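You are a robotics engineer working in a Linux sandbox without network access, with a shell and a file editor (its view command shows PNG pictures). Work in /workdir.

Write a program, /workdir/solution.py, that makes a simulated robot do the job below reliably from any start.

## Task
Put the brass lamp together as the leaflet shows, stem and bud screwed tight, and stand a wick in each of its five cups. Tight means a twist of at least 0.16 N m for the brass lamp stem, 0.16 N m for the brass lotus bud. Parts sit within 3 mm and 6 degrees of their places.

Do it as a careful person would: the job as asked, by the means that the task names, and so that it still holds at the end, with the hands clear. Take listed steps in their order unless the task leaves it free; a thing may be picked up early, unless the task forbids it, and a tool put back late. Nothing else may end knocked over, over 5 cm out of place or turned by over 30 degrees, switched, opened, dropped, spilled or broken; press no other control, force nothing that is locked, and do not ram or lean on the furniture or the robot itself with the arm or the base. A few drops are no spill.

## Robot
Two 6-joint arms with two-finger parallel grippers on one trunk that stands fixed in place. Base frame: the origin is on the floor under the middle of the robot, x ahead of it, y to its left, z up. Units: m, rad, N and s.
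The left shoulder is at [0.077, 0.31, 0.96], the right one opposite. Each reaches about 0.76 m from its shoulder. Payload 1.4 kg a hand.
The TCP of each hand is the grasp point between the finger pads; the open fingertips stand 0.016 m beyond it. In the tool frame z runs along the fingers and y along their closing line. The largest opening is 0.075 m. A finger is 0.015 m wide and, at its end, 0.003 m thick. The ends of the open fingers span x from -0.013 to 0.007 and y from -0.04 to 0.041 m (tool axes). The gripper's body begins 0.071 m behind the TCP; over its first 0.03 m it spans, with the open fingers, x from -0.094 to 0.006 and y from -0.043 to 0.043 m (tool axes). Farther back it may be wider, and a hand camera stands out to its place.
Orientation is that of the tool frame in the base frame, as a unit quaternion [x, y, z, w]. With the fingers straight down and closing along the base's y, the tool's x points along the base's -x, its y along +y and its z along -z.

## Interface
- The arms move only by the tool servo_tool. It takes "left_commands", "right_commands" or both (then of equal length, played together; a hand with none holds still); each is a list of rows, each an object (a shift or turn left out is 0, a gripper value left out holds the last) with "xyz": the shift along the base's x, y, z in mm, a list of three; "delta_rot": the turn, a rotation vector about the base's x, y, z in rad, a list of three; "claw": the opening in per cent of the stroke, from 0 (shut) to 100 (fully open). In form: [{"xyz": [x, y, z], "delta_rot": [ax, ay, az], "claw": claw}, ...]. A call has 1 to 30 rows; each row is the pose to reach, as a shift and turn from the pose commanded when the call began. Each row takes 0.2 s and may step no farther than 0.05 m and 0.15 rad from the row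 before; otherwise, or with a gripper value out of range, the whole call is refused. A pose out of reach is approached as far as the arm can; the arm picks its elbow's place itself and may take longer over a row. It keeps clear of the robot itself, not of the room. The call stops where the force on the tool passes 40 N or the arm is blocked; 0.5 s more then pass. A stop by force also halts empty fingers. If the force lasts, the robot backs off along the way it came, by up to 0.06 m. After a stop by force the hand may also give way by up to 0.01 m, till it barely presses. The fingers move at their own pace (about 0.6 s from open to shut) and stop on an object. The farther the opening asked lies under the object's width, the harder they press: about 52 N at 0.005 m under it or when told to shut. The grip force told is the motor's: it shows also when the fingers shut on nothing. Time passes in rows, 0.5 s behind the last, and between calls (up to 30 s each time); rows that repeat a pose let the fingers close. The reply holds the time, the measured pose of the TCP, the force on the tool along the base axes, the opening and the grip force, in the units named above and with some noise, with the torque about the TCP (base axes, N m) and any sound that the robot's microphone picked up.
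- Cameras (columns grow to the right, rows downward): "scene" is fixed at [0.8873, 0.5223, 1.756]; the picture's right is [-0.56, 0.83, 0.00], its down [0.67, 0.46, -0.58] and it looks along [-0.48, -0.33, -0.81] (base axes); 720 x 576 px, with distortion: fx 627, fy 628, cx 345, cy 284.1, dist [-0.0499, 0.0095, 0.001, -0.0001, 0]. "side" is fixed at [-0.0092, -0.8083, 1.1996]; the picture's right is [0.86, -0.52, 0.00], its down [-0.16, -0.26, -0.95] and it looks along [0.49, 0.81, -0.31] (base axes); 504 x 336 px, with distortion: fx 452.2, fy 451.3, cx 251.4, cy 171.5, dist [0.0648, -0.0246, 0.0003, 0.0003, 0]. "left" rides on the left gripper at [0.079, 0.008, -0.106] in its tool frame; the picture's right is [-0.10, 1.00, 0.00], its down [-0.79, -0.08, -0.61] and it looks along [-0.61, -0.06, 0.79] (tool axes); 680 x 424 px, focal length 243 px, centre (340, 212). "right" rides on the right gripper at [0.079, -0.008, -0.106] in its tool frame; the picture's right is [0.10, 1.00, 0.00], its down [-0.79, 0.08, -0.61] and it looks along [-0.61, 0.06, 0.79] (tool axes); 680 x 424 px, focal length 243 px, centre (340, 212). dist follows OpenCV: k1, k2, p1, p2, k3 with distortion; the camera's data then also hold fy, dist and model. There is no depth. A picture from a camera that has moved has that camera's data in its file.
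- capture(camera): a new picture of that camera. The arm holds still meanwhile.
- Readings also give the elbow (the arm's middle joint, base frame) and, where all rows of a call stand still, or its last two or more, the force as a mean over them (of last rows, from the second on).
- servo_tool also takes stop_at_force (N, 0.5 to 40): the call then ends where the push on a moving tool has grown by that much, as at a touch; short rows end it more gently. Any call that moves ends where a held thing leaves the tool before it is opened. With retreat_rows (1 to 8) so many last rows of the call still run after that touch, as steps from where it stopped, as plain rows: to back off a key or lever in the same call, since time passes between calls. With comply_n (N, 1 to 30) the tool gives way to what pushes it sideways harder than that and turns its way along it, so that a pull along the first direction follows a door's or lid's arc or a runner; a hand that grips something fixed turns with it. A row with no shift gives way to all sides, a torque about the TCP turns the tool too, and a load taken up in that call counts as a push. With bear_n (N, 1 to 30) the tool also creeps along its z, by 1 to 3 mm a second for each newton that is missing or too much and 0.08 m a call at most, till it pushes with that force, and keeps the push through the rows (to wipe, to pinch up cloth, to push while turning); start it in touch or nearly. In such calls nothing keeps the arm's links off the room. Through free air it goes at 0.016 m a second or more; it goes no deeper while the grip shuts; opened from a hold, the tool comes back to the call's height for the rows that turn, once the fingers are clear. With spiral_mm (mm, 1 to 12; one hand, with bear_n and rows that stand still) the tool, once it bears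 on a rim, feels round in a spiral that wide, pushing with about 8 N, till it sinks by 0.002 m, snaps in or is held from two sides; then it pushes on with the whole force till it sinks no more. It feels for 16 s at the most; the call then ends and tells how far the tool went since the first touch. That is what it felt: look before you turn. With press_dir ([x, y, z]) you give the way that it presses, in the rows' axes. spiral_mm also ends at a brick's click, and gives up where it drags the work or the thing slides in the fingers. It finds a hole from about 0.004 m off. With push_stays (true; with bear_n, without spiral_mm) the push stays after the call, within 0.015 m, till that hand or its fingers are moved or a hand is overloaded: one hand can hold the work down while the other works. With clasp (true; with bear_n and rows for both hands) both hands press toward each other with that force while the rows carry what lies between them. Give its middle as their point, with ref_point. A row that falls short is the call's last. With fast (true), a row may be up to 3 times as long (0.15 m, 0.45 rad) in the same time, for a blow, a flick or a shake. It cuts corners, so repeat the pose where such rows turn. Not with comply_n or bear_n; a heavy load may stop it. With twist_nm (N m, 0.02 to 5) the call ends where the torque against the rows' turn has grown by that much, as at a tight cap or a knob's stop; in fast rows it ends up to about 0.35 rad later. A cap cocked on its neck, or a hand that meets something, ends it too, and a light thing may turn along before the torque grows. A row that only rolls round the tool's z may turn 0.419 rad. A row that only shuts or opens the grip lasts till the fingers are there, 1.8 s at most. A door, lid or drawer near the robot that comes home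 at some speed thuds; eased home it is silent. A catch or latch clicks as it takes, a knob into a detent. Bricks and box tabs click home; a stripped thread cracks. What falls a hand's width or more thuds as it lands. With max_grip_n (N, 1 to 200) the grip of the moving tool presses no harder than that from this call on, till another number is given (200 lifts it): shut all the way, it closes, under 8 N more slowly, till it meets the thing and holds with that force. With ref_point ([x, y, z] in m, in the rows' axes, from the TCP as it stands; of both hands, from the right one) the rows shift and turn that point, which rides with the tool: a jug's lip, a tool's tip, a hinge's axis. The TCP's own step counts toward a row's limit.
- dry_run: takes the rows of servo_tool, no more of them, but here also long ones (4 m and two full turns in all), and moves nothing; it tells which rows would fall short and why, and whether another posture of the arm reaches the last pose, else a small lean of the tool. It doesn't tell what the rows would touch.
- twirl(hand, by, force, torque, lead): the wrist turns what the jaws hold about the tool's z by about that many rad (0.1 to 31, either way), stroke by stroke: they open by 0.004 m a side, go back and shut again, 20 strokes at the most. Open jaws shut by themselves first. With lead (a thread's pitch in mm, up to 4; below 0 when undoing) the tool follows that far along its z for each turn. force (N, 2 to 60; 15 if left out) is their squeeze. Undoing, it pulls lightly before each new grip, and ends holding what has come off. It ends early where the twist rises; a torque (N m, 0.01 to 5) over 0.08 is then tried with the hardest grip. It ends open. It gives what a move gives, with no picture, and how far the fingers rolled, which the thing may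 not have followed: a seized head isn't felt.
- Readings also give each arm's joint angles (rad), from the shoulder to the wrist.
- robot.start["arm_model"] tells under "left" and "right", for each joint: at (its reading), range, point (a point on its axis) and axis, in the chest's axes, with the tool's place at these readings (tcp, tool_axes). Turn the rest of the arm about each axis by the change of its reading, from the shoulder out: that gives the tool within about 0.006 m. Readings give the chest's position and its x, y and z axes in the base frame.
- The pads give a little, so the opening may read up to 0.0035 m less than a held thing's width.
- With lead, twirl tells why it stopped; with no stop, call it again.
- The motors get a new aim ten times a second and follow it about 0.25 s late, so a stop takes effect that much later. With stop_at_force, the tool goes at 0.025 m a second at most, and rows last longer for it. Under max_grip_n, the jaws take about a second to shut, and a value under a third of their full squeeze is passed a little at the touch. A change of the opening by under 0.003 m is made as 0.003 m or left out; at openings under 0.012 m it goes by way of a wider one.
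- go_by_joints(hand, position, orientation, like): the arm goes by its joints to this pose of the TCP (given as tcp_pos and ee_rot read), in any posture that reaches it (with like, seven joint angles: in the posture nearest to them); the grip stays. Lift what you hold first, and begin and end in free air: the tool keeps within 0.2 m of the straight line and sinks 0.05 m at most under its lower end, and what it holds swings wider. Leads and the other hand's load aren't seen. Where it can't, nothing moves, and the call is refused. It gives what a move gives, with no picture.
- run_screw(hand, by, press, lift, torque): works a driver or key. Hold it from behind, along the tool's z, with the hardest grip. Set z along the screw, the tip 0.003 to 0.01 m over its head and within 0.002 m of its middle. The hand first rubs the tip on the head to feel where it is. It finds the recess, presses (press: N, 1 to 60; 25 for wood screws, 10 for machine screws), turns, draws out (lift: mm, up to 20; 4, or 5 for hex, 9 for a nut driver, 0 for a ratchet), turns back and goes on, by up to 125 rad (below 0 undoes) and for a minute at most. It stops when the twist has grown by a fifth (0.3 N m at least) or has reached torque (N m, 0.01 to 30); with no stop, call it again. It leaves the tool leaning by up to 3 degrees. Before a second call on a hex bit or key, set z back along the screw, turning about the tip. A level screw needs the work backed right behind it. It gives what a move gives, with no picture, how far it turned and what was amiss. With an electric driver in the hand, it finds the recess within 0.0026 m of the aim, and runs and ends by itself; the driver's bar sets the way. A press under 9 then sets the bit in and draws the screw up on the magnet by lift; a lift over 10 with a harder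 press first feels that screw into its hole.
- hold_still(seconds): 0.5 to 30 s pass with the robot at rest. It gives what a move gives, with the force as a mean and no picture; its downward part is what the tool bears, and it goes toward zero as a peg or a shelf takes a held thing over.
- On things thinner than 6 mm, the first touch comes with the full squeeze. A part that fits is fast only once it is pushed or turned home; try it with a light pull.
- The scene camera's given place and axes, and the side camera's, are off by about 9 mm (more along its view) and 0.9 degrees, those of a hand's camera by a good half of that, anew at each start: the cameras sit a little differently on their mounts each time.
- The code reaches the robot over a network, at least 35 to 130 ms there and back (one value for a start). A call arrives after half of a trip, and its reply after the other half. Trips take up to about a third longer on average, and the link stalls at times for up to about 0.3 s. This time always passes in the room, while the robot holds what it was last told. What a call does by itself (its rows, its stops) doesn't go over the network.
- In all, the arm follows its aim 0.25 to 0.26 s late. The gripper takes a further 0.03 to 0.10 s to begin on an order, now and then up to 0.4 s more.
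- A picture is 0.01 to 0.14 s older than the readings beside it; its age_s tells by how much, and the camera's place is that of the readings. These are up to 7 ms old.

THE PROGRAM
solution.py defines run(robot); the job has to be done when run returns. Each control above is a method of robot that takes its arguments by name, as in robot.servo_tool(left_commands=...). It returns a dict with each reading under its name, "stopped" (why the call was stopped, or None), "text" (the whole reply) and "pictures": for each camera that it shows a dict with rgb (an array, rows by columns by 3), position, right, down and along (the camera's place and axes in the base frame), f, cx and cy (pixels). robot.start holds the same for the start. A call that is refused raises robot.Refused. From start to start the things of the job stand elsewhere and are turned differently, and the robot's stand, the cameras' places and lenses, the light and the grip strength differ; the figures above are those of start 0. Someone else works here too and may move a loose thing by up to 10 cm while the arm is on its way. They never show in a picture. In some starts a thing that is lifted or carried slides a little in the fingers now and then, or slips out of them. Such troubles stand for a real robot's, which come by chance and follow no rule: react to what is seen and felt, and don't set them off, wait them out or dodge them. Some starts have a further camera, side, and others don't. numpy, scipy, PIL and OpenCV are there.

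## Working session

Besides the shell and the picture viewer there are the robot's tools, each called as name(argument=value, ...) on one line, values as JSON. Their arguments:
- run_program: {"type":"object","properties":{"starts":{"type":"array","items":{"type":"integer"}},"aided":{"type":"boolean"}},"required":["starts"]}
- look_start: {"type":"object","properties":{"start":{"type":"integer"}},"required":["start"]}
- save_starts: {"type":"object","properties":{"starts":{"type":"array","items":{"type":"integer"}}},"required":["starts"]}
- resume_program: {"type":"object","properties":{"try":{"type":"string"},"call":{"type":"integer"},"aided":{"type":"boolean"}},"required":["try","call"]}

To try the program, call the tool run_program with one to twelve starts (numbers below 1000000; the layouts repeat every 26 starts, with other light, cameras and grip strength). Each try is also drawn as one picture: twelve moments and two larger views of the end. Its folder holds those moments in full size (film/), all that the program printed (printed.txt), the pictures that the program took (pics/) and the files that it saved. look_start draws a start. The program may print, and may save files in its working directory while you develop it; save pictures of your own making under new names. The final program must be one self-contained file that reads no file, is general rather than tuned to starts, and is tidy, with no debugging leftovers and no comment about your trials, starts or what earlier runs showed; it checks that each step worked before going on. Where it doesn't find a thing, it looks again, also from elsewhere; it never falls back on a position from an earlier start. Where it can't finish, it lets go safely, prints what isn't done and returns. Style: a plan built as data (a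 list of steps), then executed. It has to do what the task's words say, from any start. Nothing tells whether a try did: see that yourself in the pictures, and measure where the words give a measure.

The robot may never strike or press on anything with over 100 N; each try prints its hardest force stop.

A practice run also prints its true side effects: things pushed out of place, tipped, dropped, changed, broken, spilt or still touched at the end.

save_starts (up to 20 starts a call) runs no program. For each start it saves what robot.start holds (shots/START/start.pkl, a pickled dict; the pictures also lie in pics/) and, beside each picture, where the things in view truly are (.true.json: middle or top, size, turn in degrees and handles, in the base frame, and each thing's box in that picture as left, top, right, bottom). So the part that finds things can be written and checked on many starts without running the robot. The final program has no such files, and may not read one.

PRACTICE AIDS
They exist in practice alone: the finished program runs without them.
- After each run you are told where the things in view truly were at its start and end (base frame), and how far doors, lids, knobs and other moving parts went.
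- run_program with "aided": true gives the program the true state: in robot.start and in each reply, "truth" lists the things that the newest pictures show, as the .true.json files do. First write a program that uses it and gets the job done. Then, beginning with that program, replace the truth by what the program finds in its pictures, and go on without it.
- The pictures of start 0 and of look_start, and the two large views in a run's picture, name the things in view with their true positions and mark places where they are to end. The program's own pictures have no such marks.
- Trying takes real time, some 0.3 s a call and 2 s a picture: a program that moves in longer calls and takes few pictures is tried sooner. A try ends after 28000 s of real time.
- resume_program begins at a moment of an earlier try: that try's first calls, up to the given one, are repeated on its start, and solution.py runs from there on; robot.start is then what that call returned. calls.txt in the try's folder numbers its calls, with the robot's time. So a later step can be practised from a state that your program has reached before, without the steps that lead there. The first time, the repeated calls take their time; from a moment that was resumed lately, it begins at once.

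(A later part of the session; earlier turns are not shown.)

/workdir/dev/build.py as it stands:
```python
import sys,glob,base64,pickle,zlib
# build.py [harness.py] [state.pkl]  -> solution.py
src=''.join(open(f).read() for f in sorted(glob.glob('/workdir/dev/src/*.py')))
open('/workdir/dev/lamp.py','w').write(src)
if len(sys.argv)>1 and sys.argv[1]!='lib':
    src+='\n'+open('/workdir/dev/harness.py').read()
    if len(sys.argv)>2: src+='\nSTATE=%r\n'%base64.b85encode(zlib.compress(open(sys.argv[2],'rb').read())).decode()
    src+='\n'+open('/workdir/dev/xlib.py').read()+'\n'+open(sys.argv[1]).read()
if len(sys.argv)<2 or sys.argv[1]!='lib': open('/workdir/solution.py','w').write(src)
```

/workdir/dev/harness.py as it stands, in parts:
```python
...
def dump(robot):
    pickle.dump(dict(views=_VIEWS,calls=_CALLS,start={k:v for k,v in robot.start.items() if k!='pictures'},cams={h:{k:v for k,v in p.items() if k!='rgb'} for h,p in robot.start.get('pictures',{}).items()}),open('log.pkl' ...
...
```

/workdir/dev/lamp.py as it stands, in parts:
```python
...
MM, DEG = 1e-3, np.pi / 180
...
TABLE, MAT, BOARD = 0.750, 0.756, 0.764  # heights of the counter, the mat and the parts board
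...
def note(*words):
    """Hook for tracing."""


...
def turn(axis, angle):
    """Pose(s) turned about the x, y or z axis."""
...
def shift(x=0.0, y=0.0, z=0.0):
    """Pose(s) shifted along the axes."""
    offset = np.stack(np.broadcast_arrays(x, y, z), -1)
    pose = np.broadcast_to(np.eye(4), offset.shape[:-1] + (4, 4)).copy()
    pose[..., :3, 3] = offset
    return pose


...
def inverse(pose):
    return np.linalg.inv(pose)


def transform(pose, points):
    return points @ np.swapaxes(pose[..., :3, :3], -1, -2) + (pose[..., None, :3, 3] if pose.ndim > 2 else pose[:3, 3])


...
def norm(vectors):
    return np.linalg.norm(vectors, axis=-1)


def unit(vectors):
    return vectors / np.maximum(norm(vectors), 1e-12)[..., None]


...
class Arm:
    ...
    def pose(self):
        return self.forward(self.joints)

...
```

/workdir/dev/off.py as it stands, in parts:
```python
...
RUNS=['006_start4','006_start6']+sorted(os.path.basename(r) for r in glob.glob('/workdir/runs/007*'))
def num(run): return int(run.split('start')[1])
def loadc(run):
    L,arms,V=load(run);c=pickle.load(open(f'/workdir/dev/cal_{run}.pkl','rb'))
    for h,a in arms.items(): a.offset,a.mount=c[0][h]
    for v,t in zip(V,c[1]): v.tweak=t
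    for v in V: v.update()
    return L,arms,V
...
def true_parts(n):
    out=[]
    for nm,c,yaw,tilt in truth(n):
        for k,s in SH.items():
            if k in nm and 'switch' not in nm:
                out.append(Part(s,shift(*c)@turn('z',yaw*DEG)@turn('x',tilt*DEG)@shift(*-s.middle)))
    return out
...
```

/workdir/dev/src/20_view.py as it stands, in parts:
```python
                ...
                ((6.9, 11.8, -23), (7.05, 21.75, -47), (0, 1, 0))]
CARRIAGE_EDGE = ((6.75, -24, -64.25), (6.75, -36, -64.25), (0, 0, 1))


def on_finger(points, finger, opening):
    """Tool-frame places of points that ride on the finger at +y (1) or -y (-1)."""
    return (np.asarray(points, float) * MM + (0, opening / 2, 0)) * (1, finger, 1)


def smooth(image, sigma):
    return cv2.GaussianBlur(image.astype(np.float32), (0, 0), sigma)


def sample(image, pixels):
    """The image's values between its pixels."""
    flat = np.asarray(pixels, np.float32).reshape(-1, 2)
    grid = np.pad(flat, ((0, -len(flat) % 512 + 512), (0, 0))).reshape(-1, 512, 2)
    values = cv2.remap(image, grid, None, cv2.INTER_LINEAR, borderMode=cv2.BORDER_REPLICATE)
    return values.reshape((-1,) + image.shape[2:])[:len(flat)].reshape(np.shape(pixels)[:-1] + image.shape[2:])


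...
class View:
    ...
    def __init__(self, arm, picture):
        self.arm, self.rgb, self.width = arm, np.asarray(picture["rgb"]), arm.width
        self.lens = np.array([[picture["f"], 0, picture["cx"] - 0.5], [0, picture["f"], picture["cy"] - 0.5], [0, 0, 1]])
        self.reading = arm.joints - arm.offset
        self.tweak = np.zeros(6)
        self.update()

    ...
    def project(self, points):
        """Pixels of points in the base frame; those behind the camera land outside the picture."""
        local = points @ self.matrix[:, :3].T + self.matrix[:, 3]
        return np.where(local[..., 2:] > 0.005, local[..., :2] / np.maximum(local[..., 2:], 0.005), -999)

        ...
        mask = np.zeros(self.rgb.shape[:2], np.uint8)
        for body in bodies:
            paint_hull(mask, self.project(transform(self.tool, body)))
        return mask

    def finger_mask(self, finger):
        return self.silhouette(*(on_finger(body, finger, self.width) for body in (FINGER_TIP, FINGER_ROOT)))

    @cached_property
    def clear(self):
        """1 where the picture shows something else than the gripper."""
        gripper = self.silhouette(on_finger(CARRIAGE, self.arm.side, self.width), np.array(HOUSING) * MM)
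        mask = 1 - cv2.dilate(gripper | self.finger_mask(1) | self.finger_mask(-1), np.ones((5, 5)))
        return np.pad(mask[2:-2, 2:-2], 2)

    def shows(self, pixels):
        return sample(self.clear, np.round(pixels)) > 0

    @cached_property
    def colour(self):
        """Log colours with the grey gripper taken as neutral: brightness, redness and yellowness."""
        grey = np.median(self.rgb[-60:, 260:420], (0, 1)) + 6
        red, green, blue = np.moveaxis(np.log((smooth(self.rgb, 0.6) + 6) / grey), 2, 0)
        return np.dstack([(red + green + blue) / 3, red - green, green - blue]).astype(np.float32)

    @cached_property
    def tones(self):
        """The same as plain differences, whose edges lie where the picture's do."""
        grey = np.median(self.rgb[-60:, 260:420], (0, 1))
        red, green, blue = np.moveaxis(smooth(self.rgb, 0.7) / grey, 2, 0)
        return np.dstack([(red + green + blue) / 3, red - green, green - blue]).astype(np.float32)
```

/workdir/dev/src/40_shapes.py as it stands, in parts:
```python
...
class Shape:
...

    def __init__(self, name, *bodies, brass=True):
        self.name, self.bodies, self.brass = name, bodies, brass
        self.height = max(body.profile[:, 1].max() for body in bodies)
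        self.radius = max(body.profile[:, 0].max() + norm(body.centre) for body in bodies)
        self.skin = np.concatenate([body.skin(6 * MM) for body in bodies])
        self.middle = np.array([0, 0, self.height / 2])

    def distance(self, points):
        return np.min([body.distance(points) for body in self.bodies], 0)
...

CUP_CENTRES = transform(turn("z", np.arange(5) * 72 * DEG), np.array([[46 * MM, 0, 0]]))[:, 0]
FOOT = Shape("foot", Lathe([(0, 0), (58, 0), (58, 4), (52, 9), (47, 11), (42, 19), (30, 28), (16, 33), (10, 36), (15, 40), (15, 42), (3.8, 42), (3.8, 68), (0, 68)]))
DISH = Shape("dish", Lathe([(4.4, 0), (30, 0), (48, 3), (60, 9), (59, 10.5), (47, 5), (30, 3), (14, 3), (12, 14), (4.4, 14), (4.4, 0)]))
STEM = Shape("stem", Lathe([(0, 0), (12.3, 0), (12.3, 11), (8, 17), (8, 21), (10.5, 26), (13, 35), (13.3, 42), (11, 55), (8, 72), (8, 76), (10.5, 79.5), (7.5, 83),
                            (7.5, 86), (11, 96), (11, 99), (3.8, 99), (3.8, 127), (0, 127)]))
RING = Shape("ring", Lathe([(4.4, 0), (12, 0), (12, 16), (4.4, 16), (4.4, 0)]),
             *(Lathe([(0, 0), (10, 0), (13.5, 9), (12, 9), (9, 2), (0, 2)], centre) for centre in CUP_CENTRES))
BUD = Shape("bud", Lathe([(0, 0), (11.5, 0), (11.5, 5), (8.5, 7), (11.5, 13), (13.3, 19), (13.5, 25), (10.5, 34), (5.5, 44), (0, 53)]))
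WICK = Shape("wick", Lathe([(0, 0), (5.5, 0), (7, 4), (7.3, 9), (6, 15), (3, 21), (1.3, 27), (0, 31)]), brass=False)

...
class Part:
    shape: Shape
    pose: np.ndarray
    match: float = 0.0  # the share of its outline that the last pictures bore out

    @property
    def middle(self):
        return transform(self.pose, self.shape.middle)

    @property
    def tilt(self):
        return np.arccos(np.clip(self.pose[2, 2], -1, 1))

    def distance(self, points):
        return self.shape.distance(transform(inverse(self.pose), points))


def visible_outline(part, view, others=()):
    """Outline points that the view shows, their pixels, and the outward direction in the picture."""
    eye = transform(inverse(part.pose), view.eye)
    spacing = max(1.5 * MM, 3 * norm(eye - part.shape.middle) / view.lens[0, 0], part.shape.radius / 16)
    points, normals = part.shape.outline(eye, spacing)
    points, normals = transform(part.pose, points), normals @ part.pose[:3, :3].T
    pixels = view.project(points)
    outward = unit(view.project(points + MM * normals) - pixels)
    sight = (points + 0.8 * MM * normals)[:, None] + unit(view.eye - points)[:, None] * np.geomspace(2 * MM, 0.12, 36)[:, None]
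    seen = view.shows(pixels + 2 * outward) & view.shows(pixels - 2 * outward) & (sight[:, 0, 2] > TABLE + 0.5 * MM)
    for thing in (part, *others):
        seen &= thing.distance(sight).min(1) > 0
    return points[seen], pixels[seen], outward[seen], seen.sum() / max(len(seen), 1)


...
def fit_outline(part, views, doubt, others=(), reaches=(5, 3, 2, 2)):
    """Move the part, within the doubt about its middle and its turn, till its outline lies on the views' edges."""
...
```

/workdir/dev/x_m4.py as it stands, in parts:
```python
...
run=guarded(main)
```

```bash
cd /workdir/dev && cat > src/50_scene.py <<'E'


# ---------------------------------------------------------------- finding things

def box_distance(points, low, high):
    beyond = np.maximum(low - points, points - high)
    return norm(np.maximum(beyond, 0)) + np.minimum(beyond.max(-1), 0)


def grid(low, high, step):
    return np.stack(np.meshgrid(*(np.arange(a, b + 1e-6, step) for a, b in zip(low, high)), indexing="ij"), -1)


def find_board(views):
    """The pose of the wooden parts board, from a map of the yellowness at its height."""
    step = 2 * MM
    places = grid((0.12, -0.55, BOARD), (0.85, 0.4, BOARD), step)[:, :, 0]
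    layers = []
    for view in views:
        pixels = view.project(places)
        steep = unit(view.eye - places)[..., 2] > 0.45
        layers.append(np.where(view.shows(pixels) & steep, sample(view.colour, pixels)[..., 2], np.inf))
    layers = np.sort(layers, 0)
    counts = np.isfinite(layers).sum(0)
    yellow = np.where(counts > 0, np.take_along_axis(layers, counts[None] // 3, 0)[0], 0.12)
    yellow = np.float32(np.clip(yellow, 0.08, 0.26))
    around, best = grid((-0.21, -0.21, 0), (0.21, 0.21, 0), step)[:, :, 0], (-np.inf, None)
    for yaw in np.arange(-20, 20.1, 0.5) * DEG:
        edge = (abs(transform(turn("z", -yaw), around))[..., :2] - BOARD_SIZE / 2).max(-1)
        band = -np.clip(edge / step, -1, 1) * np.exp(-(edge / (8 * MM)) ** 2)
        _, top, _, (col, row) = cv2.minMaxLoc(cv2.filter2D(yellow, -1, np.float32(band - abs(band) * band.sum() / abs(band).sum())))
        if top > best[0]:
            best = top, shift(*places[row, col]) @ turn("z", yaw)
    return best[1]


def round_spots(shape, views, places):
    """How well the views show, at each place, a round thing of the size and colour of the shape's core."""
    total, count = np.zeros(len(places)), np.zeros(len(places))
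    for view in views:
        local = transform(inverse(view.camera), places)
        scale = 2 * view.lens[0, 0] / np.maximum(norm(local) + local[:, 2], 1e-3)
        levels = np.round(2 * np.log2(scale * shape.core_radius / SPOT)).astype(int)
        seen = view.shows(view.project(places)) & (levels >= -1)
        for level in np.unique(levels[seen]):
            chosen = seen & (levels == level)
            total[chosen] += sample(view.roundness(level, shape.brass), view.on_sphere(local[chosen], level))
        count += seen
    return total / (count + 1.5)


def guesses(shape, core, ground):
    """Poses to try for a part whose core is at this place, each with whether it stands on the ground."""
    yaws = np.arange(0, 72, 12) * DEG if shape is RING else [0.0]
    for yaw in yaws:
        if abs(core[2] - shape.core - ground) < max(6 * MM, shape.core):
            yield shift(*core[:2], ground) @ turn("z", yaw), True
    tilts = ((40, 6), (92, 20 if shape is STEM else 10)) if shape.height > shape.radius * 2 else ((0, 1), (18, 5))
    for tilt, count in tilts:
        for heading in np.arange(count) * 2 * np.pi / count:
            for yaw in yaws[::2]:
                yield shift(*core) @ turn("z", heading) @ turn("y", tilt * DEG) @ turn("z", yaw - heading) @ shift(z=-shape.core), False


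def best_views(part, views, others, count):
    worth = [len(visible_outline(part, view, others)[0]) / norm(view.eye - part.middle) for view in views]
    return [views[i] for i in np.argsort(worth)[::-1][:count] if worth[i] > 0]


def search(shape, views, places, scene, wanted):
    """Parts of this shape whose cores lie among the places, the best matches first."""
    scores, found = round_spots(shape, views, places), []
    for _ in range(2 * wanted + 5):
        core, score = places[scores.argmax()], scores.max()
        if score < 0.1 or sum(part.match > 0.78 for part in found) >= wanted:
            break
        scores[norm(places - core) < max(12 * MM, shape.core_radius / 3)] = 0
        others = scene.parts + found
        near = best_views(Part(shape, shift(*core) @ shift(z=-shape.core)), views, others, 7)
        trials = [(Part(shape, pose), STANDING if stands else ANYHOW) for pose, stands in guesses(shape, core, scene.ground(core))]
        for part, doubt in trials:
            fit_outline(part, near[:5], doubt, reaches=(10, 6, 4) if shape.radius > 0.03 else (6, 4))
        trials = sorted(trials, key=lambda trial: -trial[0].match - 0.1 * (trial[1] is STANDING))[:4]
        for part, doubt in trials:
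            fit_outline(part, near, doubt, others)
        part = max(trials, key=lambda trial: trial[0].match + 0.05 * (trial[1] is STANDING))[0]
        note("spot", shape.name, core, "%.2f" % score, "%.2f" % part.match, "%.0f" % (part.tilt / DEG), "%.2f" % colour_share(part, near))
        if part.match > 0.55 and colour_share(part, near) > 0.6 and scene.holds(part):
            found = [other for other in found if other.distance(part.skin).min() > -2 * MM or other.match > part.match]
            if all(other.distance(part.skin).min() > -2 * MM for other in found):
                found.append(part)
                scores[part.distance(places) < 3 * MM] = 0
    return sorted(found, key=lambda part: -part.match)[:wanted]


def colour_share(part, views):
    """How much of the part shows in its proper colour."""
    pixels = [view.project(part.skin) for view in views]
    shares = [sample(view.likeness[part.shape.brass], spots)[view.shows(spots)] for view, spots in zip(views, pixels)]
    return np.concatenate(shares + [[0.0]]).mean()


class Scene:
    """Where the parts lie, and what else stands in the way."""

    def __init__(self, board):
        self.board, self.parts = board, []
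        x, y = self.origin = board[:2, 3]
        self.front, self.back = x - 0.145, x + 0.115  # the bare strip of the counter
        self.fixtures = {"counter": ((-9, -9, 0), (9, 9, TABLE)),
                         "mat": ((x + 0.12, -9, 0), (9, 9, MAT)),
                         "figures": ((x + 0.165, -9, 0), (9, 9, 0.93)),
                         "display": ((x + 0.27, -9, 0), (9, 9, 1.4)),
                         "sponge": ((x - 0.11, -9, 0), (9, y - 0.42, 0.785)),
                         "leaflet": ((x - 0.135, y + 0.375, 0), (9, 9, 1.02)),
                         "trunk": ((-9, -9, 0), (0.14, 9, 0.91))}

    def ground(self, point):
        on_board = (abs(transform(inverse(self.board), point)[:2]) < BOARD_SIZE / 2).all()
        return BOARD if on_board else TABLE if point[0] < self.back + 0.012 else MAT

    def distance(self, points, parts=None):
        """How far the points are from everything; exact only nearby."""
        local = transform(inverse(self.board), points)
        gaps = np.minimum(box_distance(local, np.r_[-BOARD_SIZE / 2, -0.1], np.r_[BOARD_SIZE / 2, 0]), points[..., 2] - TABLE)
        for low, high in self.fixtures.values():
            gaps = np.minimum(gaps, box_distance(points, np.array(low), np.array(high)))
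        for part in self.parts if parts is None else parts:
            near = norm(points - part.middle) < part.shape.reach + 0.07
            gaps[near] = np.minimum(gaps[near], part.distance(points[near]))
        return gaps

    def holds(self, part):
        """Whether a part could rest there: on something, and in nothing."""
        return -5 * MM < self.distance(part.skin, [other for other in self.parts if other is not part]).min() < 6 * MM

    def places_for(self, shape, low, high):
        """Where the core of such a part could be, within these bounds."""
        step = max(2.5 * MM, shape.core_radius / 8)
        places = grid((*low, TABLE + 4 * MM), (*high, BOARD + max(shape.core, shape.core_radius / 3) + 8 * MM), step).reshape(-1, 3)
        gaps = self.distance(places)
        return places[(gaps > min(shape.core, shape.core_radius) / 2) & (gaps < shape.core + 6 * MM)]
E
python3 - <<'E'
s=open('src/40_shapes.py').read()
s=s.replace('''    def __init__(self, name, *bodies, brass=True):
        self.name, self.bodies, self.brass = name, bodies, brass
''','''    def __init__(self, name, *bodies, core, weight, brass=True):
        self.name, self.bodies, self.weight, self.brass = name, bodies, weight, brass
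        self.core_radius, self.core = np.array(core) * MM  # its roundest feature, and how high that lies
''').replace('''        self.middle = np.array([0, 0, self.height / 2])
''','''        self.middle = np.array([0, 0, self.height / 2])
        self.reach = norm(self.skin - self.middle).max()
''')
s=s.replace("(3.8, 68), (0, 68)]))","(3.8, 68), (0, 68)]), core=(55, 10), weight=11.0)").replace("(4.4, 14), (4.4, 0)]))","(4.4, 14), (4.4, 0)]), core=(56, 9), weight=2.1)").replace("(3.8, 127), (0, 127)]))","(3.8, 127), (0, 127)]), core=(14, 42), weight=3.1)").replace("for centre in CUP_CENTRES))","for centre in CUP_CENTRES), core=(13, 8), weight=1.3)").replace("(5.5, 44), (0, 53)]))","(5.5, 44), (0, 53)]), core=(14, 22), weight=1.2)").replace("(0, 31)]), brass=False)","(0, 31)]), core=(7.7, 9), weight=0.0, brass=False)")
s=s.replace('''    @property
    def tilt(self):''','''    @property
    def skin(self):
        return transform(self.pose, self.shape.skin)

    @property
    def tilt(self):''')
s=s.replace("CUP_CENTRES =","BOARD_SIZE = np.array([0.23, 0.31])\nCUP_CENTRES =")
s=s.replace('''def visible_outline(''','''STANDING = np.r_[10 * MM, 10 * MM, 1.5 * MM, 0.004, 0.004, 0.2]  # doubts about a part's place and turn
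ANYHOW = np.r_[10 * MM, 10 * MM, 10 * MM, 0.4, 0.4, 0.4]


def visible_outline(''')
open('src/40_shapes.py','w').write(s)
s=open('src/20_view.py').read()
s=s.replace("        self.tweak = np.zeros(6)\n","        self.tweak, self.spots = np.zeros(6), {}\n")
s=s.replace('''def on_finger(''','''SPOT = 4.0  # pixels: the radius of the round spots that are sought at each level of shrinking


def on_finger(''').replace("(0, 0, 1))\n\n\nSPOT","(0, 0, 1))\nSPOT")
s+='''
    @cached_property
    def likeness(self):
        """How much each pixel has the colour of cotton, and of brass."""
        bright, red, yellow = np.moveaxis(self.colour, 2, 0)
        ramp = lambda values, low, high: np.float32(np.clip((values - low) / (high - low), 0, 1))
        return ramp(yellow, 0.38, 0.22) * ramp(red, -0.2, -0.08) * ramp(bright, -0.2, 0.2), ramp(yellow, 0.3, 0.5) * ramp(red, -0.05, 0.05)

    def on_sphere(self, rays, level):
        """Pixels in the shrunk stereographic picture, where balls look round right to the edge."""
        return (2 * self.lens[0, 0] * rays[:, :2] / (norm(rays) + rays[:, 2])[:, None] + (260, 190)) * 2 ** (-level / 2)

    def roundness(self, level, brass):
        """At each pixel of that picture, how far edges go round it and the colour within is right."""
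        if (level, brass) not in self.spots:
            shrink = 2 ** (level / 2)
            flat = (np.dstack(np.meshgrid(np.arange(0, 520, shrink), np.arange(0, 380, shrink))) - (260, 190)) / (2 * self.lens[0, 0])
            pixels = 2 * flat / np.maximum(1 - (flat ** 2).sum(2, keepdims=True), 0.1) * self.lens[0, 0] + self.lens[:2, 2]
            redraw = lambda image: sample(smooth(image, 0.5 * shrink), pixels)
            colour = redraw(self.colour) * np.float32((0.5, 0.5, 1) if brass else (1, 2, 2))
            slopes = cv2.Sobel(colour, -1, 1, 0) / 8 + 1j * cv2.Sobel(colour, -1, 0, 1) / 8
            edges = (slopes ** 2).sum(2) / ((abs(slopes) ** 2).sum(2) + (0.05 if brass else 0.025) ** 2)
            offsets = np.arange(-6, 7) + 1j * np.arange(-6, 7)[:, None] + 1e-9
            ring = np.exp(-(abs(offsets) - SPOT) ** 2) * (offsets / abs(offsets)) ** 2
            response = sum(cv2.filter2D(np.float32(part(edges)), -1, part(ring)) for part in (np.real, np.imag)) / abs(ring).sum()
            self.spots[level, brass] = np.float32(response * smooth(redraw(self.likeness[brass]), SPOT / 2.5))
        return self.spots[level, brass]
'''
open('src/20_view.py','w').write(s)
E
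cat > det.py <<'E'
from off import *
def one(run):
    L,arms,V=loadc(run);V=V[:17];log=[];lamp.note=lambda *w:log.append(' '.join(map(str,w)));t=time.time()
    B=find_board(V);S=Scene(B);x,y=S.origin;ts=[time.time()-t]
    for sh,n in((FOOT,1),(DISH,1),(RING,1),(STEM,1),(BUD,1),(WICK,5)):
        t=time.time();S.parts+=search(sh,V,S.places_for(sh,(x-.17,y-.3),(x+.17,y+.37)),S,n);ts.append(time.time()-t)
    T=true_parts(num(run));pairs=[(p,min([q for q in T if q.shape is p.shape],key=lambda q:norm(q.middle-p.middle))) for p in S.parts]
    use=[(p,q) for p,q in pairs if p.shape is not RING and norm(p.middle-q.middle)<.04]
    A=np.array([p.middle for p,q in use]);Bq=np.array([q.middle for p,q in use]);a,b=A[:,0]+1j*A[:,1],Bq[:,0]+1j*Bq[:,1];r=((b-b.mean())*(a-a.mean()).conj()).sum();r/=abs(r)
    f=lambda m:(m[0]+1j*m[1]-a.mean())*r+b.mean()
    o='%s t%s yaw %.1f shift %s board %s %.1f n=%d\n   '%(run[9:],np.round(ts),np.angle(r)/DEG,((A-Bq).mean(0)*1e3).round(0),np.round(f(B[:2,3]),3),(np.arctan2(B[1,0],B[0,0])+np.angle(r))/DEG,len(S.parts))
    res=[]
    for p,q in pairs:
        e=f(p.middle)-(q.middle[0]+1j*q.middle[1]);o+=' %s%.2f(%.0f,%.0f,%.0f;%.0f)'%(p.shape.name[0],p.match,e.real*1e3,e.imag*1e3,(p.middle-q.middle)[2]*1e3,np.arccos(min(1,p.pose[:3,2]@q.pose[:3,2]))/DEG)
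    pickle.dump([(p.shape.name,p.pose,p.match) for p in S.parts]+[('board',B,0)],open(f'det_{run}.pkl','wb'))
    return o,log
if __name__=='__main__':
    from multiprocessing import Pool
    runs=[r for r in RUNS if len(sys.argv)<2 or str(num(r)) in sys.argv[1:]]
    for o,log in Pool(2).map(one,runs):
        print(o)
        if len(runs)<3: print('\n'.join(log))
E
export OMP_NUM_THREADS=1 OPENBLAS_NUM_THREADS=1; python3 build.py lib; python3 det.py 8 0
```

```text
0 t[1. 1. 0. 8. 5. 2. 9.] yaw 0.1 shift [ 1. -2.  1.] board (0.551-0.096j) -0.4 n=10
    f0.84(0,0,-0;1) d0.79(1,0,-0;0) r0.82(6,-0,-1;1) s0.92(0,0,0;0) b0.91(0,-0,-0;178) w0.93(-1,0,2;0) w0.88(-1,-0,2;0) w0.86(-1,-0,2;0) w0.80(0,-0,1;0) w0.72(-0,0,1;0)
spot foot [0.554 0.166 0.761] 0.24 0.84 1 0.71
spot dish [ 0.592 -0.006  0.775] 0.22 0.79 0 0.80
spot ring [ 0.625 -0.213  0.769] 0.37 0.29 0 0.30
spot ring [ 0.547 -0.088  0.771] 0.36 0.31 1 0.54
spot ring [ 0.547 -0.178  0.769] 0.35 0.28 0 0.35
spot ring [ 0.56  -0.13   0.771] 0.33 0.82 1 0.89
spot stem [ 0.545 -0.175  0.774] 0.33 0.34 39 0.45
spot stem [ 0.47  -0.125  0.779] 0.33 0.34 39 0.51
spot stem [ 0.545 -0.088  0.774] 0.32 0.33 1 0.45
spot stem [ 0.625 -0.21   0.771] 0.29 0.92 0 0.85
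spot bud [ 0.545 -0.175  0.774] 0.33 0.57 35 0.60
spot bud [ 0.47  -0.125  0.779] 0.33 0.91 92 0.88
spot wick [0.455 0.03  0.776] 0.54 0.88 0 0.99
spot wick [ 0.55  -0.238  0.776] 0.46 0.93 0 1.00
spot wick [0.5   0.052 0.776] 0.46 0.86 0 0.99
spot wick [ 0.427 -0.198  0.764] 0.35 0.80 0 0.99
spot wick [ 0.562 -0.158  0.774] 0.26 0.68 77 0.51
spot wick [ 0.455 -0.263  0.764] 0.25 0.72 0 0.99
spot wick [ 0.587 -0.328  0.754] 0.23 0.58 102 1.00
spot wick [ 0.445 -0.133  0.769] 0.22 0.57 48 0.92
spot wick [ 0.562 -0.105  0.774] 0.22 0.66 54 0.56
spot wick [ 0.587 -0.39   0.754] 0.22 0.55 86 1.00
spot wick [ 0.432 -0.21   0.754] 0.21 0.66 81 0.98
spot wick [ 0.435 -0.278  0.754] 0.20 0.42 107 1.00
spot wick [0.487 0.082 0.754] 0.20 0.48 98 1.00
spot wick [ 0.482 -0.353  0.754] 0.19 0.46 107 1.00
spot wick [ 0.587 -0.125  0.774] 0.19 0.73 82 0.54
8 t[ 1.  1.  0. 14.  6.  2.  4.] yaw 0.5 shift [-8. -3.  0.] board (0.404-0.095j) 0.0 n=8
    f0.82(1,1,0;1) d0.90(0,0,-0;0) b0.92(0,-0,-0;180) w0.91(-0,-0,1;0) w0.88(-0,-0,0;0) w0.88(-0,0,-0;1) w0.86(-0,-0,1;0) w0.84(0,-0,2;172)
spot foot [0.405 0.173 0.761] 0.35 0.82 1 0.86
spot dish [ 0.436 -0.013  0.775] 0.32 0.90 0 0.89
spot ring [ 0.356 -0.133  0.771] 0.53 0.28 0 0.38
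spot ring [ 0.389 -0.178  0.769] 0.47 0.35 0 0.52
spot ring [ 0.389 -0.088  0.769] 0.46 0.31 1 0.49
spot ring [ 0.439 -0.105  0.771] 0.43 0.29 0 0.49
spot ring [ 0.404 -0.228  0.776] 0.42 0.26 1 0.22
spot ring [ 0.439 -0.16   0.771] 0.41 0.33 1 0.47
spot ring [ 0.466 -0.213  0.769] 0.36 0.27 1 0.32
spot stem [ 0.356 -0.133  0.771] 0.48 0.35 40 0.42
spot stem [ 0.389 -0.088  0.771] 0.45 0.32 1 0.59
spot stem [ 0.386 -0.175  0.771] 0.44 0.33 0 0.46
spot stem [ 0.404 -0.228  0.776] 0.43 0.43 93 0.58
spot stem [ 0.439 -0.105  0.771] 0.41 0.38 39 0.47
spot stem [ 0.439 -0.16   0.771] 0.39 0.38 39 0.52
spot stem [ 0.409 -0.238  0.771] 0.39 0.36 96 0.50
spot bud [ 0.356 -0.133  0.771] 0.48 0.53 33 0.74
spot bud [ 0.389 -0.088  0.771] 0.45 0.55 31 0.72
spot bud [ 0.386 -0.175  0.771] 0.44 0.49 33 0.68
spot bud [ 0.404 -0.228  0.776] 0.43 0.92 90 0.91
spot wick [ 0.336 -0.023  0.774] 0.50 0.86 0 0.99
spot wick [ 0.484 -0.138  0.774] 0.48 0.88 0 0.99
spot wick [ 0.364 -0.243  0.776] 0.46 0.91 0 0.99
spot wick [ 0.521 -0.045  0.764] 0.44 0.88 31 0.98
spot wick [ 0.264 -0.143  0.759] 0.33 0.84 94 0.97
```

```bash
cd /workdir && ls dev dev/src runs && wc -l dev/src/*
```

```text
dev:
axial.py
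ba.py
ba2.py
ba3.py
ba_004_start15.pkl
ba_004_start4.pkl
base.py
build.py
cal0.py
cal1.py
cal2.py
cal_006_start12.pkl
cal_006_start4.pkl
cal_006_start6.pkl
cal_007_start0.pkl
cal_007_start1.pkl
cal_007_start12.pkl
cal_007_start14.pkl
cal_007_start17.pkl
cal_007_start2.pkl
cal_007_start25.pkl
cal_007_start3.pkl
cal_007_start5.pkl
cal_007_start7.pkl
cal_007_start8.pkl
cal_007_start9.pkl
det.py
det_007_start0.pkl
det_007_start8.pkl
dry.py
fing.py
fing2.py
fing_data.pkl
fing_fit.pkl
fit.py
fit2.py
fric.py
glob2.py
glob3.py
glob4.py
glob5.py
glob_fit.py
harness.py
kfit.py
kin.py
lamp.py
mk8.py
mont.py
obs_004_start15.pkl
obs_004_start4.pkl
off.py
pba_004_start15.pkl
pba_004_start4.pkl
s8.pkl
src
vs_truth.py
x_close.py
x_m1.py
x_m2.py
x_m3.py
x_m4.py
x_survey.py
xlib.py

dev/src:
00_head.py
10_arm.py
20_view.py
30_calibration.py
40_shapes.py
50_scene.py

runs:
003_start4
004_start15
004_start4
005_start4
006_start0
006_start1
006_start12
006_start14
006_start17
006_start2
006_start25
006_start3
006_start4
006_start6
006_start7
006_start9
007_start0
007_start1
007_start12
007_start14
007_start17
007_start2
007_start25
007_start3
007_start5
007_start7
007_start8
007_start9
008_start8
009_start8
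010_start8
011_start8
012_start8
013_start8
  104 dev/src/00_head.py
  177 dev/src/10_arm.py
  129 dev/src/20_view.py
  159 dev/src/30_calibration.py
  171 dev/src/40_shapes.py
  142 dev/src/50_scene.py
  882 total
```

```bash
cd /workdir && cat dev/src/00_head.py dev/src/10_arm.py
```

```text
"""Assemble the five-wick brass lamp: foot, dish, stem, ring, bud and five wicks.

The arms' readings are some millimetres and degrees off, so each hand first calibrates
itself against the counter with its own camera.  Parts are then found by fitting their
outlines in pictures, looked at again before each grip and in the hand before each
placing, and every step is checked.  Poses are 4x4 matrices in the base frame; units are
m, rad and N.
"""
from dataclasses import dataclass, field
from functools import cached_property
from itertools import combinations

import cv2
import numpy as np
from scipy import linalg, ndimage
from scipy.spatial.transform import Rotation

MM, DEG = 1e-3, np.pi / 180
UP = np.array([0.0, 0.0, 1.0])
TABLE, MAT, BOARD = 0.750, 0.756, 0.764  # heights of the counter, the mat and the parts board


class Trouble(Exception):
    """Something did not work out; the step may be tried afresh."""


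def note(*words):
    """Hook for tracing."""


# ---------------------------------------------------------------- geometry

def turn(axis, angle):
    """Pose(s) turned about the x, y or z axis."""
    angle = np.asarray(angle, float)
    i, j = {"x": (1, 2), "y": (2, 0), "z": (0, 1)}[axis]
    pose = np.broadcast_to(np.eye(4), angle.shape + (4, 4)).copy()
    pose[..., i, i] = pose[..., j, j] = np.cos(angle)
    pose[..., j, i], pose[..., i, j] = np.sin(angle), -np.sin(angle)
    return pose


def shift(x=0.0, y=0.0, z=0.0):
    """Pose(s) shifted along the axes."""
    offset = np.stack(np.broadcast_arrays(x, y, z), -1)
    pose = np.broadcast_to(np.eye(4), offset.shape[:-1] + (4, 4)).copy()
    pose[..., :3, 3] = offset
    return pose


def make_pose(position, rotation):
    pose = np.eye(4)
    pose[:3, :3], pose[:3, 3] = rotation, position
    return pose


def inverse(pose):
    return np.linalg.inv(pose)


def transform(pose, points):
    return points @ np.swapaxes(pose[..., :3, :3], -1, -2) + (pose[..., None, :3, 3] if pose.ndim > 2 else pose[:3, 3])


def nudged(pose, twist):
    """The pose shifted by twist[:3] and turned about its own origin by twist[3:]."""
    return make_pose(pose[:3, 3] + twist[:3], Rotation.from_rotvec(twist[3:]).as_matrix() @ pose[:3, :3])


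def twist_between(start, end):
    return np.r_[end[:3, 3] - start[:3, 3], Rotation.from_matrix(end[:3, :3] @ start[:3, :3].T).as_rotvec()]


def straight(start, end, step=25 * MM, turn_step=0.1):
    """Poses along the straight line from start (left out) to end."""
    twist = twist_between(start, end)
    count = int(max(norm(twist[:3]) / step, norm(twist[3:]) / turn_step)) + 1
    return np.array([nudged(start, twist * (i + 1) / count) for i in range(count)])


def norm(vectors):
    return np.linalg.norm(vectors, axis=-1)


def unit(vectors):
    return vectors / np.maximum(norm(vectors), 1e-12)[..., None]


def cross_matrix(vectors):
    return np.cross(np.eye(3), vectors[..., None, :])


def along(position, axis):
    """A pose at this position whose z runs along the axis."""
    axis = unit(np.asarray(axis, float))
    return shift(*position) @ turn("z", np.arctan2(axis[1], axis[0])) @ turn("y", np.arccos(np.clip(axis[2], -1, 1)))


FINGERS_DOWN = turn("y", np.pi)


def tool_pose(x, y, z, yaw=0.0, pitch=0.0, roll=0.0):
    """Fingers down, leaning by pitch toward the heading yaw, rolled about their own line."""
    return shift(x, y, z) @ turn("z", yaw) @ turn("y", -np.asarray(pitch)) @ FINGERS_DOWN @ turn("z", roll)


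# ---------------------------------------------------------------- arms

SHOULDER, UPPER_ARM, FOREARM, WRIST = 0.02, 0.264, (0.245, 0.06), 0.074
TCP_OFFSET = np.array([0.044, 0.0, 0.1663])
ELBOW_BEND = np.arctan2(*FOREARM)
JOINT_ZERO = np.array([0, 0, 1, 1, 1, 0]) * np.pi / 2
JOINT_AXES = [2, 1, 1, 1, 0, 2]
LINK_MASSES = np.array([0.0, 1.2, 1.0, 0.45, 0.4, 0.7])
SAG = np.array([0.0, 0.04, 0.04, 0.33, 0.5, 0.0]) * DEG  # give of each joint per N m
PLAY = np.array([0.15, 0.02, 0.03, 0.03, 0.04, 0.03]) * DEG  # half the backlash
FRICTION_LAG = np.array([4.5, 10.5, 8.0, 8.0, 6.0, 6.0]) * 1e-3  # how far a joint trails its aim
STIFFNESS = np.array([80.0, 80.0, 80.0, 10.0, 10.0, 10.0])  # N m / rad
MAX_OPENING = 0.075


class Arm:
    """One arm: its kinematics, its calibration, and moves given in true poses."""

    def __init__(self, robot, name):
        self.robot, self.name = robot, name
        self.side = 1 if name == "left" else -1
        self.base = np.array([0.06, 0.3 * self.side, 0.96])
        self.signs = np.array([-self.side, 1, 1, 1, self.side, -self.side])
        model = robot.start["arm_model"][name]
        limits = (np.delete(model["range"], 2, 0) - JOINT_ZERO[:, None]) * self.signs[:, None]
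        self.low, self.high = limits.min(1), limits.max(1)
        self.low[2] = 0.15 - ELBOW_BEND
        self.offset, self.play, self.motors = np.zeros(6), np.zeros(6), None
        self.burden, self.burden_point = np.zeros(6), np.zeros(3)  # the wrench on the hand, and where in the tool frame
        self.take_reading(robot.start)
        self.aim = self.motors.copy()
        camera = robot.start["pictures"][name]
        axes = Rotation.from_matrix(np.array([camera["right"], camera["down"], camera["along"]]).T)
        self.mount = inverse(self.forward(self.motors)) @ make_pose(camera["position"], axes.as_matrix())

    def frames(self, joints):
        """The frames of the six links and of the tool."""
        a = np.moveaxis(joints, -1, 0)
        links = [shift(*self.base) @ turn("z", a[0]), shift(SHOULDER) @ turn("y", a[1]),
                 shift(z=UPPER_ARM) @ turn("y", a[2]), shift(FOREARM[0], 0, FOREARM[1]) @ turn("y", a[3]),
                 shift(z=-WRIST) @ turn("x", a[4]), FINGERS_DOWN @ turn("z", a[5]), shift(*TCP_OFFSET)]
        for i in range(1, 7):
            links[i] = links[i - 1] @ links[i]
        return links

    def forward(self, joints):
        return self.frames(joints)[-1]

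    def backward(self, poses):
        """Joint angles for tool poses, and how far they stay inside their limits (below 0: out of reach)."""
        wrist = poses[..., :3, 3] - poses[..., :3, :3] @ TCP_OFFSET - self.base
        heading = np.arctan2(wrist[..., 1], wrist[..., 0])
        rest = turn("z", -heading) @ poses
        pitch = np.arctan2(-rest[..., 0, 2], -rest[..., 2, 2])
        out = norm(wrist[..., :2]) - SHOULDER + WRIST * np.sin(pitch)
        rise = wrist[..., 2] + WRIST * np.cos(pitch)
        forearm = np.hypot(*FOREARM)
        cosine = (out ** 2 + rise ** 2 - UPPER_ARM ** 2 - forearm ** 2) / (2 * UPPER_ARM * forearm)
        bend = np.arccos(np.clip(cosine, -1, 1))
        shoulder = np.arctan2(out, rise) - np.arctan2(forearm * np.sin(bend), UPPER_ARM + forearm * np.cos(bend))
        elbow = bend - ELBOW_BEND
        joints = np.stack([heading, shoulder, elbow, pitch - shoulder - elbow,
                           np.arcsin(np.clip(rest[..., 1, 2], -1, 1)),
                           np.arctan2(rest[..., 1, 0], rest[..., 1, 1])], -1)
        slack = np.minimum(joints - self.offset - self.low, self.high - joints + self.offset).min(-1)
        return joints, slack

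    def jacobian(self, joints, point=None):
        """Shift of a point on the hand (the TCP if none is given) and turn of the hand, per joint."""
        frames = self.frames(joints)
        point = frames[-1][:3, 3] if point is None else point
        axes = np.array([frame[:3, k] for frame, k in zip(frames, JOINT_AXES)])
        pivots = np.array([frame[:3, 3] for frame in frames[:6]])
        return np.vstack([np.cross(axes, point - pivots).T, axes.T])

    def sag(self, joints):
        frames = self.frames(joints)
        pivots = np.array([frame[:3, 3] for frame in frames[:6]])
        centres = [pivots[0], pivots[1:3].mean(0), pivots[2:4].mean(0), pivots[4], pivots[4] + 0.035 * frames[5][:3, 2],
                   transform(frames[6], np.array([-0.04, 0, -0.09]))]
        weights = -9.8 * LINK_MASSES[:, None] * UP
        return SAG * (self.strain(joints) + [np.cross(centres[j:] - pivots[j], weights[j:]).sum(0) @ frames[j][:3, JOINT_AXES[j]]
                                             for j in range(6)])

    def strain(self, joints):
        """The torques that the burden puts on the joints."""
        return self.burden @ self.jacobian(joints, transform(self.forward(joints), self.burden_point))

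    def take_reading(self, reply):
        motors = (np.delete(reply[self.name + "_joint angles"], 2) - JOINT_ZERO) * self.signs
        slope = self.jacobian(motors)[:3]
        miss = reply[self.name + "_tcp_pos"] - self.forward(motors)[:3, 3]
        motors += slope.T @ np.linalg.solve(slope @ slope.T + 0.01 * np.eye(3), miss)
        if self.motors is not None:
            self.pass_through(motors)
        self.motors = motors
        self.width = reply[self.name + "_grip_width"]
        self.force = np.array(reply[self.name + "_ft_force"])
        self.moment = np.array(reply[self.name + "_moment"])

    def pass_through(self, motors):
        """Follow the backlash while the motors go to these angles."""
        self.play = np.clip(self.play - (motors - self.motors), -PLAY, PLAY)
        self.motors = motors

    @property
    def joints(self):
        return self.motors + self.offset + self.sag(self.motors) + self.play

    @property
    def pose(self):
        return self.forward(self.joints)

    def send(self, aims, opening=None, **options):
        """Play joint aims as servo rows; gives the reason if the call was stopped."""
        spaced = [self.aim]
        for aim in aims:
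            step = twist_between(self.forward(spaced[-1]), self.forward(aim))
            count = int(max(norm(step[:3]) / 0.044, norm(step[3:]) / 0.14)) + 1
            spaced.extend(np.linspace(spaced[-1], aim, count + 1)[1:])
        for first in range(1, len(spaced), 30):
            batch = np.array(spaced[first:first + 30])
            start = self.forward(self.aim)
            rows = []
            for pose in self.forward(batch):
                twist = twist_between(start, pose)
                rows.append({"xyz": (twist[:3] / MM).tolist(), "delta_rot": twist[3:].tolist()})
                if opening is not None:
                    rows[-1]["claw"] = float(np.clip(100 * opening / MAX_OPENING, 0, 100))
            reply = self.robot.servo_tool(**{self.name + "_commands": rows}, **options)
            for aim in batch[:-1]:
                give = self.strain(aim) / STIFFNESS
                if not reply["stopped"]:
                    self.pass_through(np.clip(self.motors, aim + give - FRICTION_LAG, aim + give + FRICTION_LAG))
            self.aim = batch[-1]
            self.take_reading(reply)
            self.reply = reply
            if reply["stopped"]:
                self.aim = self.motors.copy()
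                return reply["stopped"]
        return None

    def aims_for(self, path):
        """Motor aims that take the links through these true joint angles in spite of friction and play."""
        aims, before = [], self.joints
        for joints in path:
            way = np.clip((joints - before) / 1.5e-3, -1, 1)
            aims.append(joints - self.offset - self.sag(joints) - self.strain(joints) / STIFFNESS + way * (FRICTION_LAG + PLAY) - (1 - abs(way)) * self.play)
            before = joints
        return aims

    def follow(self, poses, opening=None, **options):
        path, slack = self.backward(np.asarray(poses))
        if slack.min() < -0.02:
            raise Trouble("a pose is out of reach")
        aims = self.aims_for(path)
        return self.send(aims + aims[-1:], opening, **options)

    def settle(self, pose, tolerance=0.6 * MM, tries=6):
        """Creep onto the pose, joint by joint, till the TCP is within the tolerance."""
        goal, _ = self.backward(pose)
        pushed = np.zeros(6)
        for _ in range(tries):
            miss = twist_between(self.pose, pose)
            if norm(miss[:3]) < tolerance and norm(miss[3:]) < 12 * tolerance:
                break
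            error = goal - self.joints
            way = np.sign(error) * (abs(error) > 0.9e-3)
            fresh = self.motors - self.strain(goal) / STIFFNESS + way * (abs(error) + PLAY + 0.8 * FRICTION_LAG) + abs(way) * self.play
            self.send([np.where(way * pushed > 0, self.aim + error, fresh)] * 2)
            pushed = way

    def look(self):
        rgb = self.robot.capture(camera=self.name)["pictures"][self.name]
        return View(self, rgb)
```

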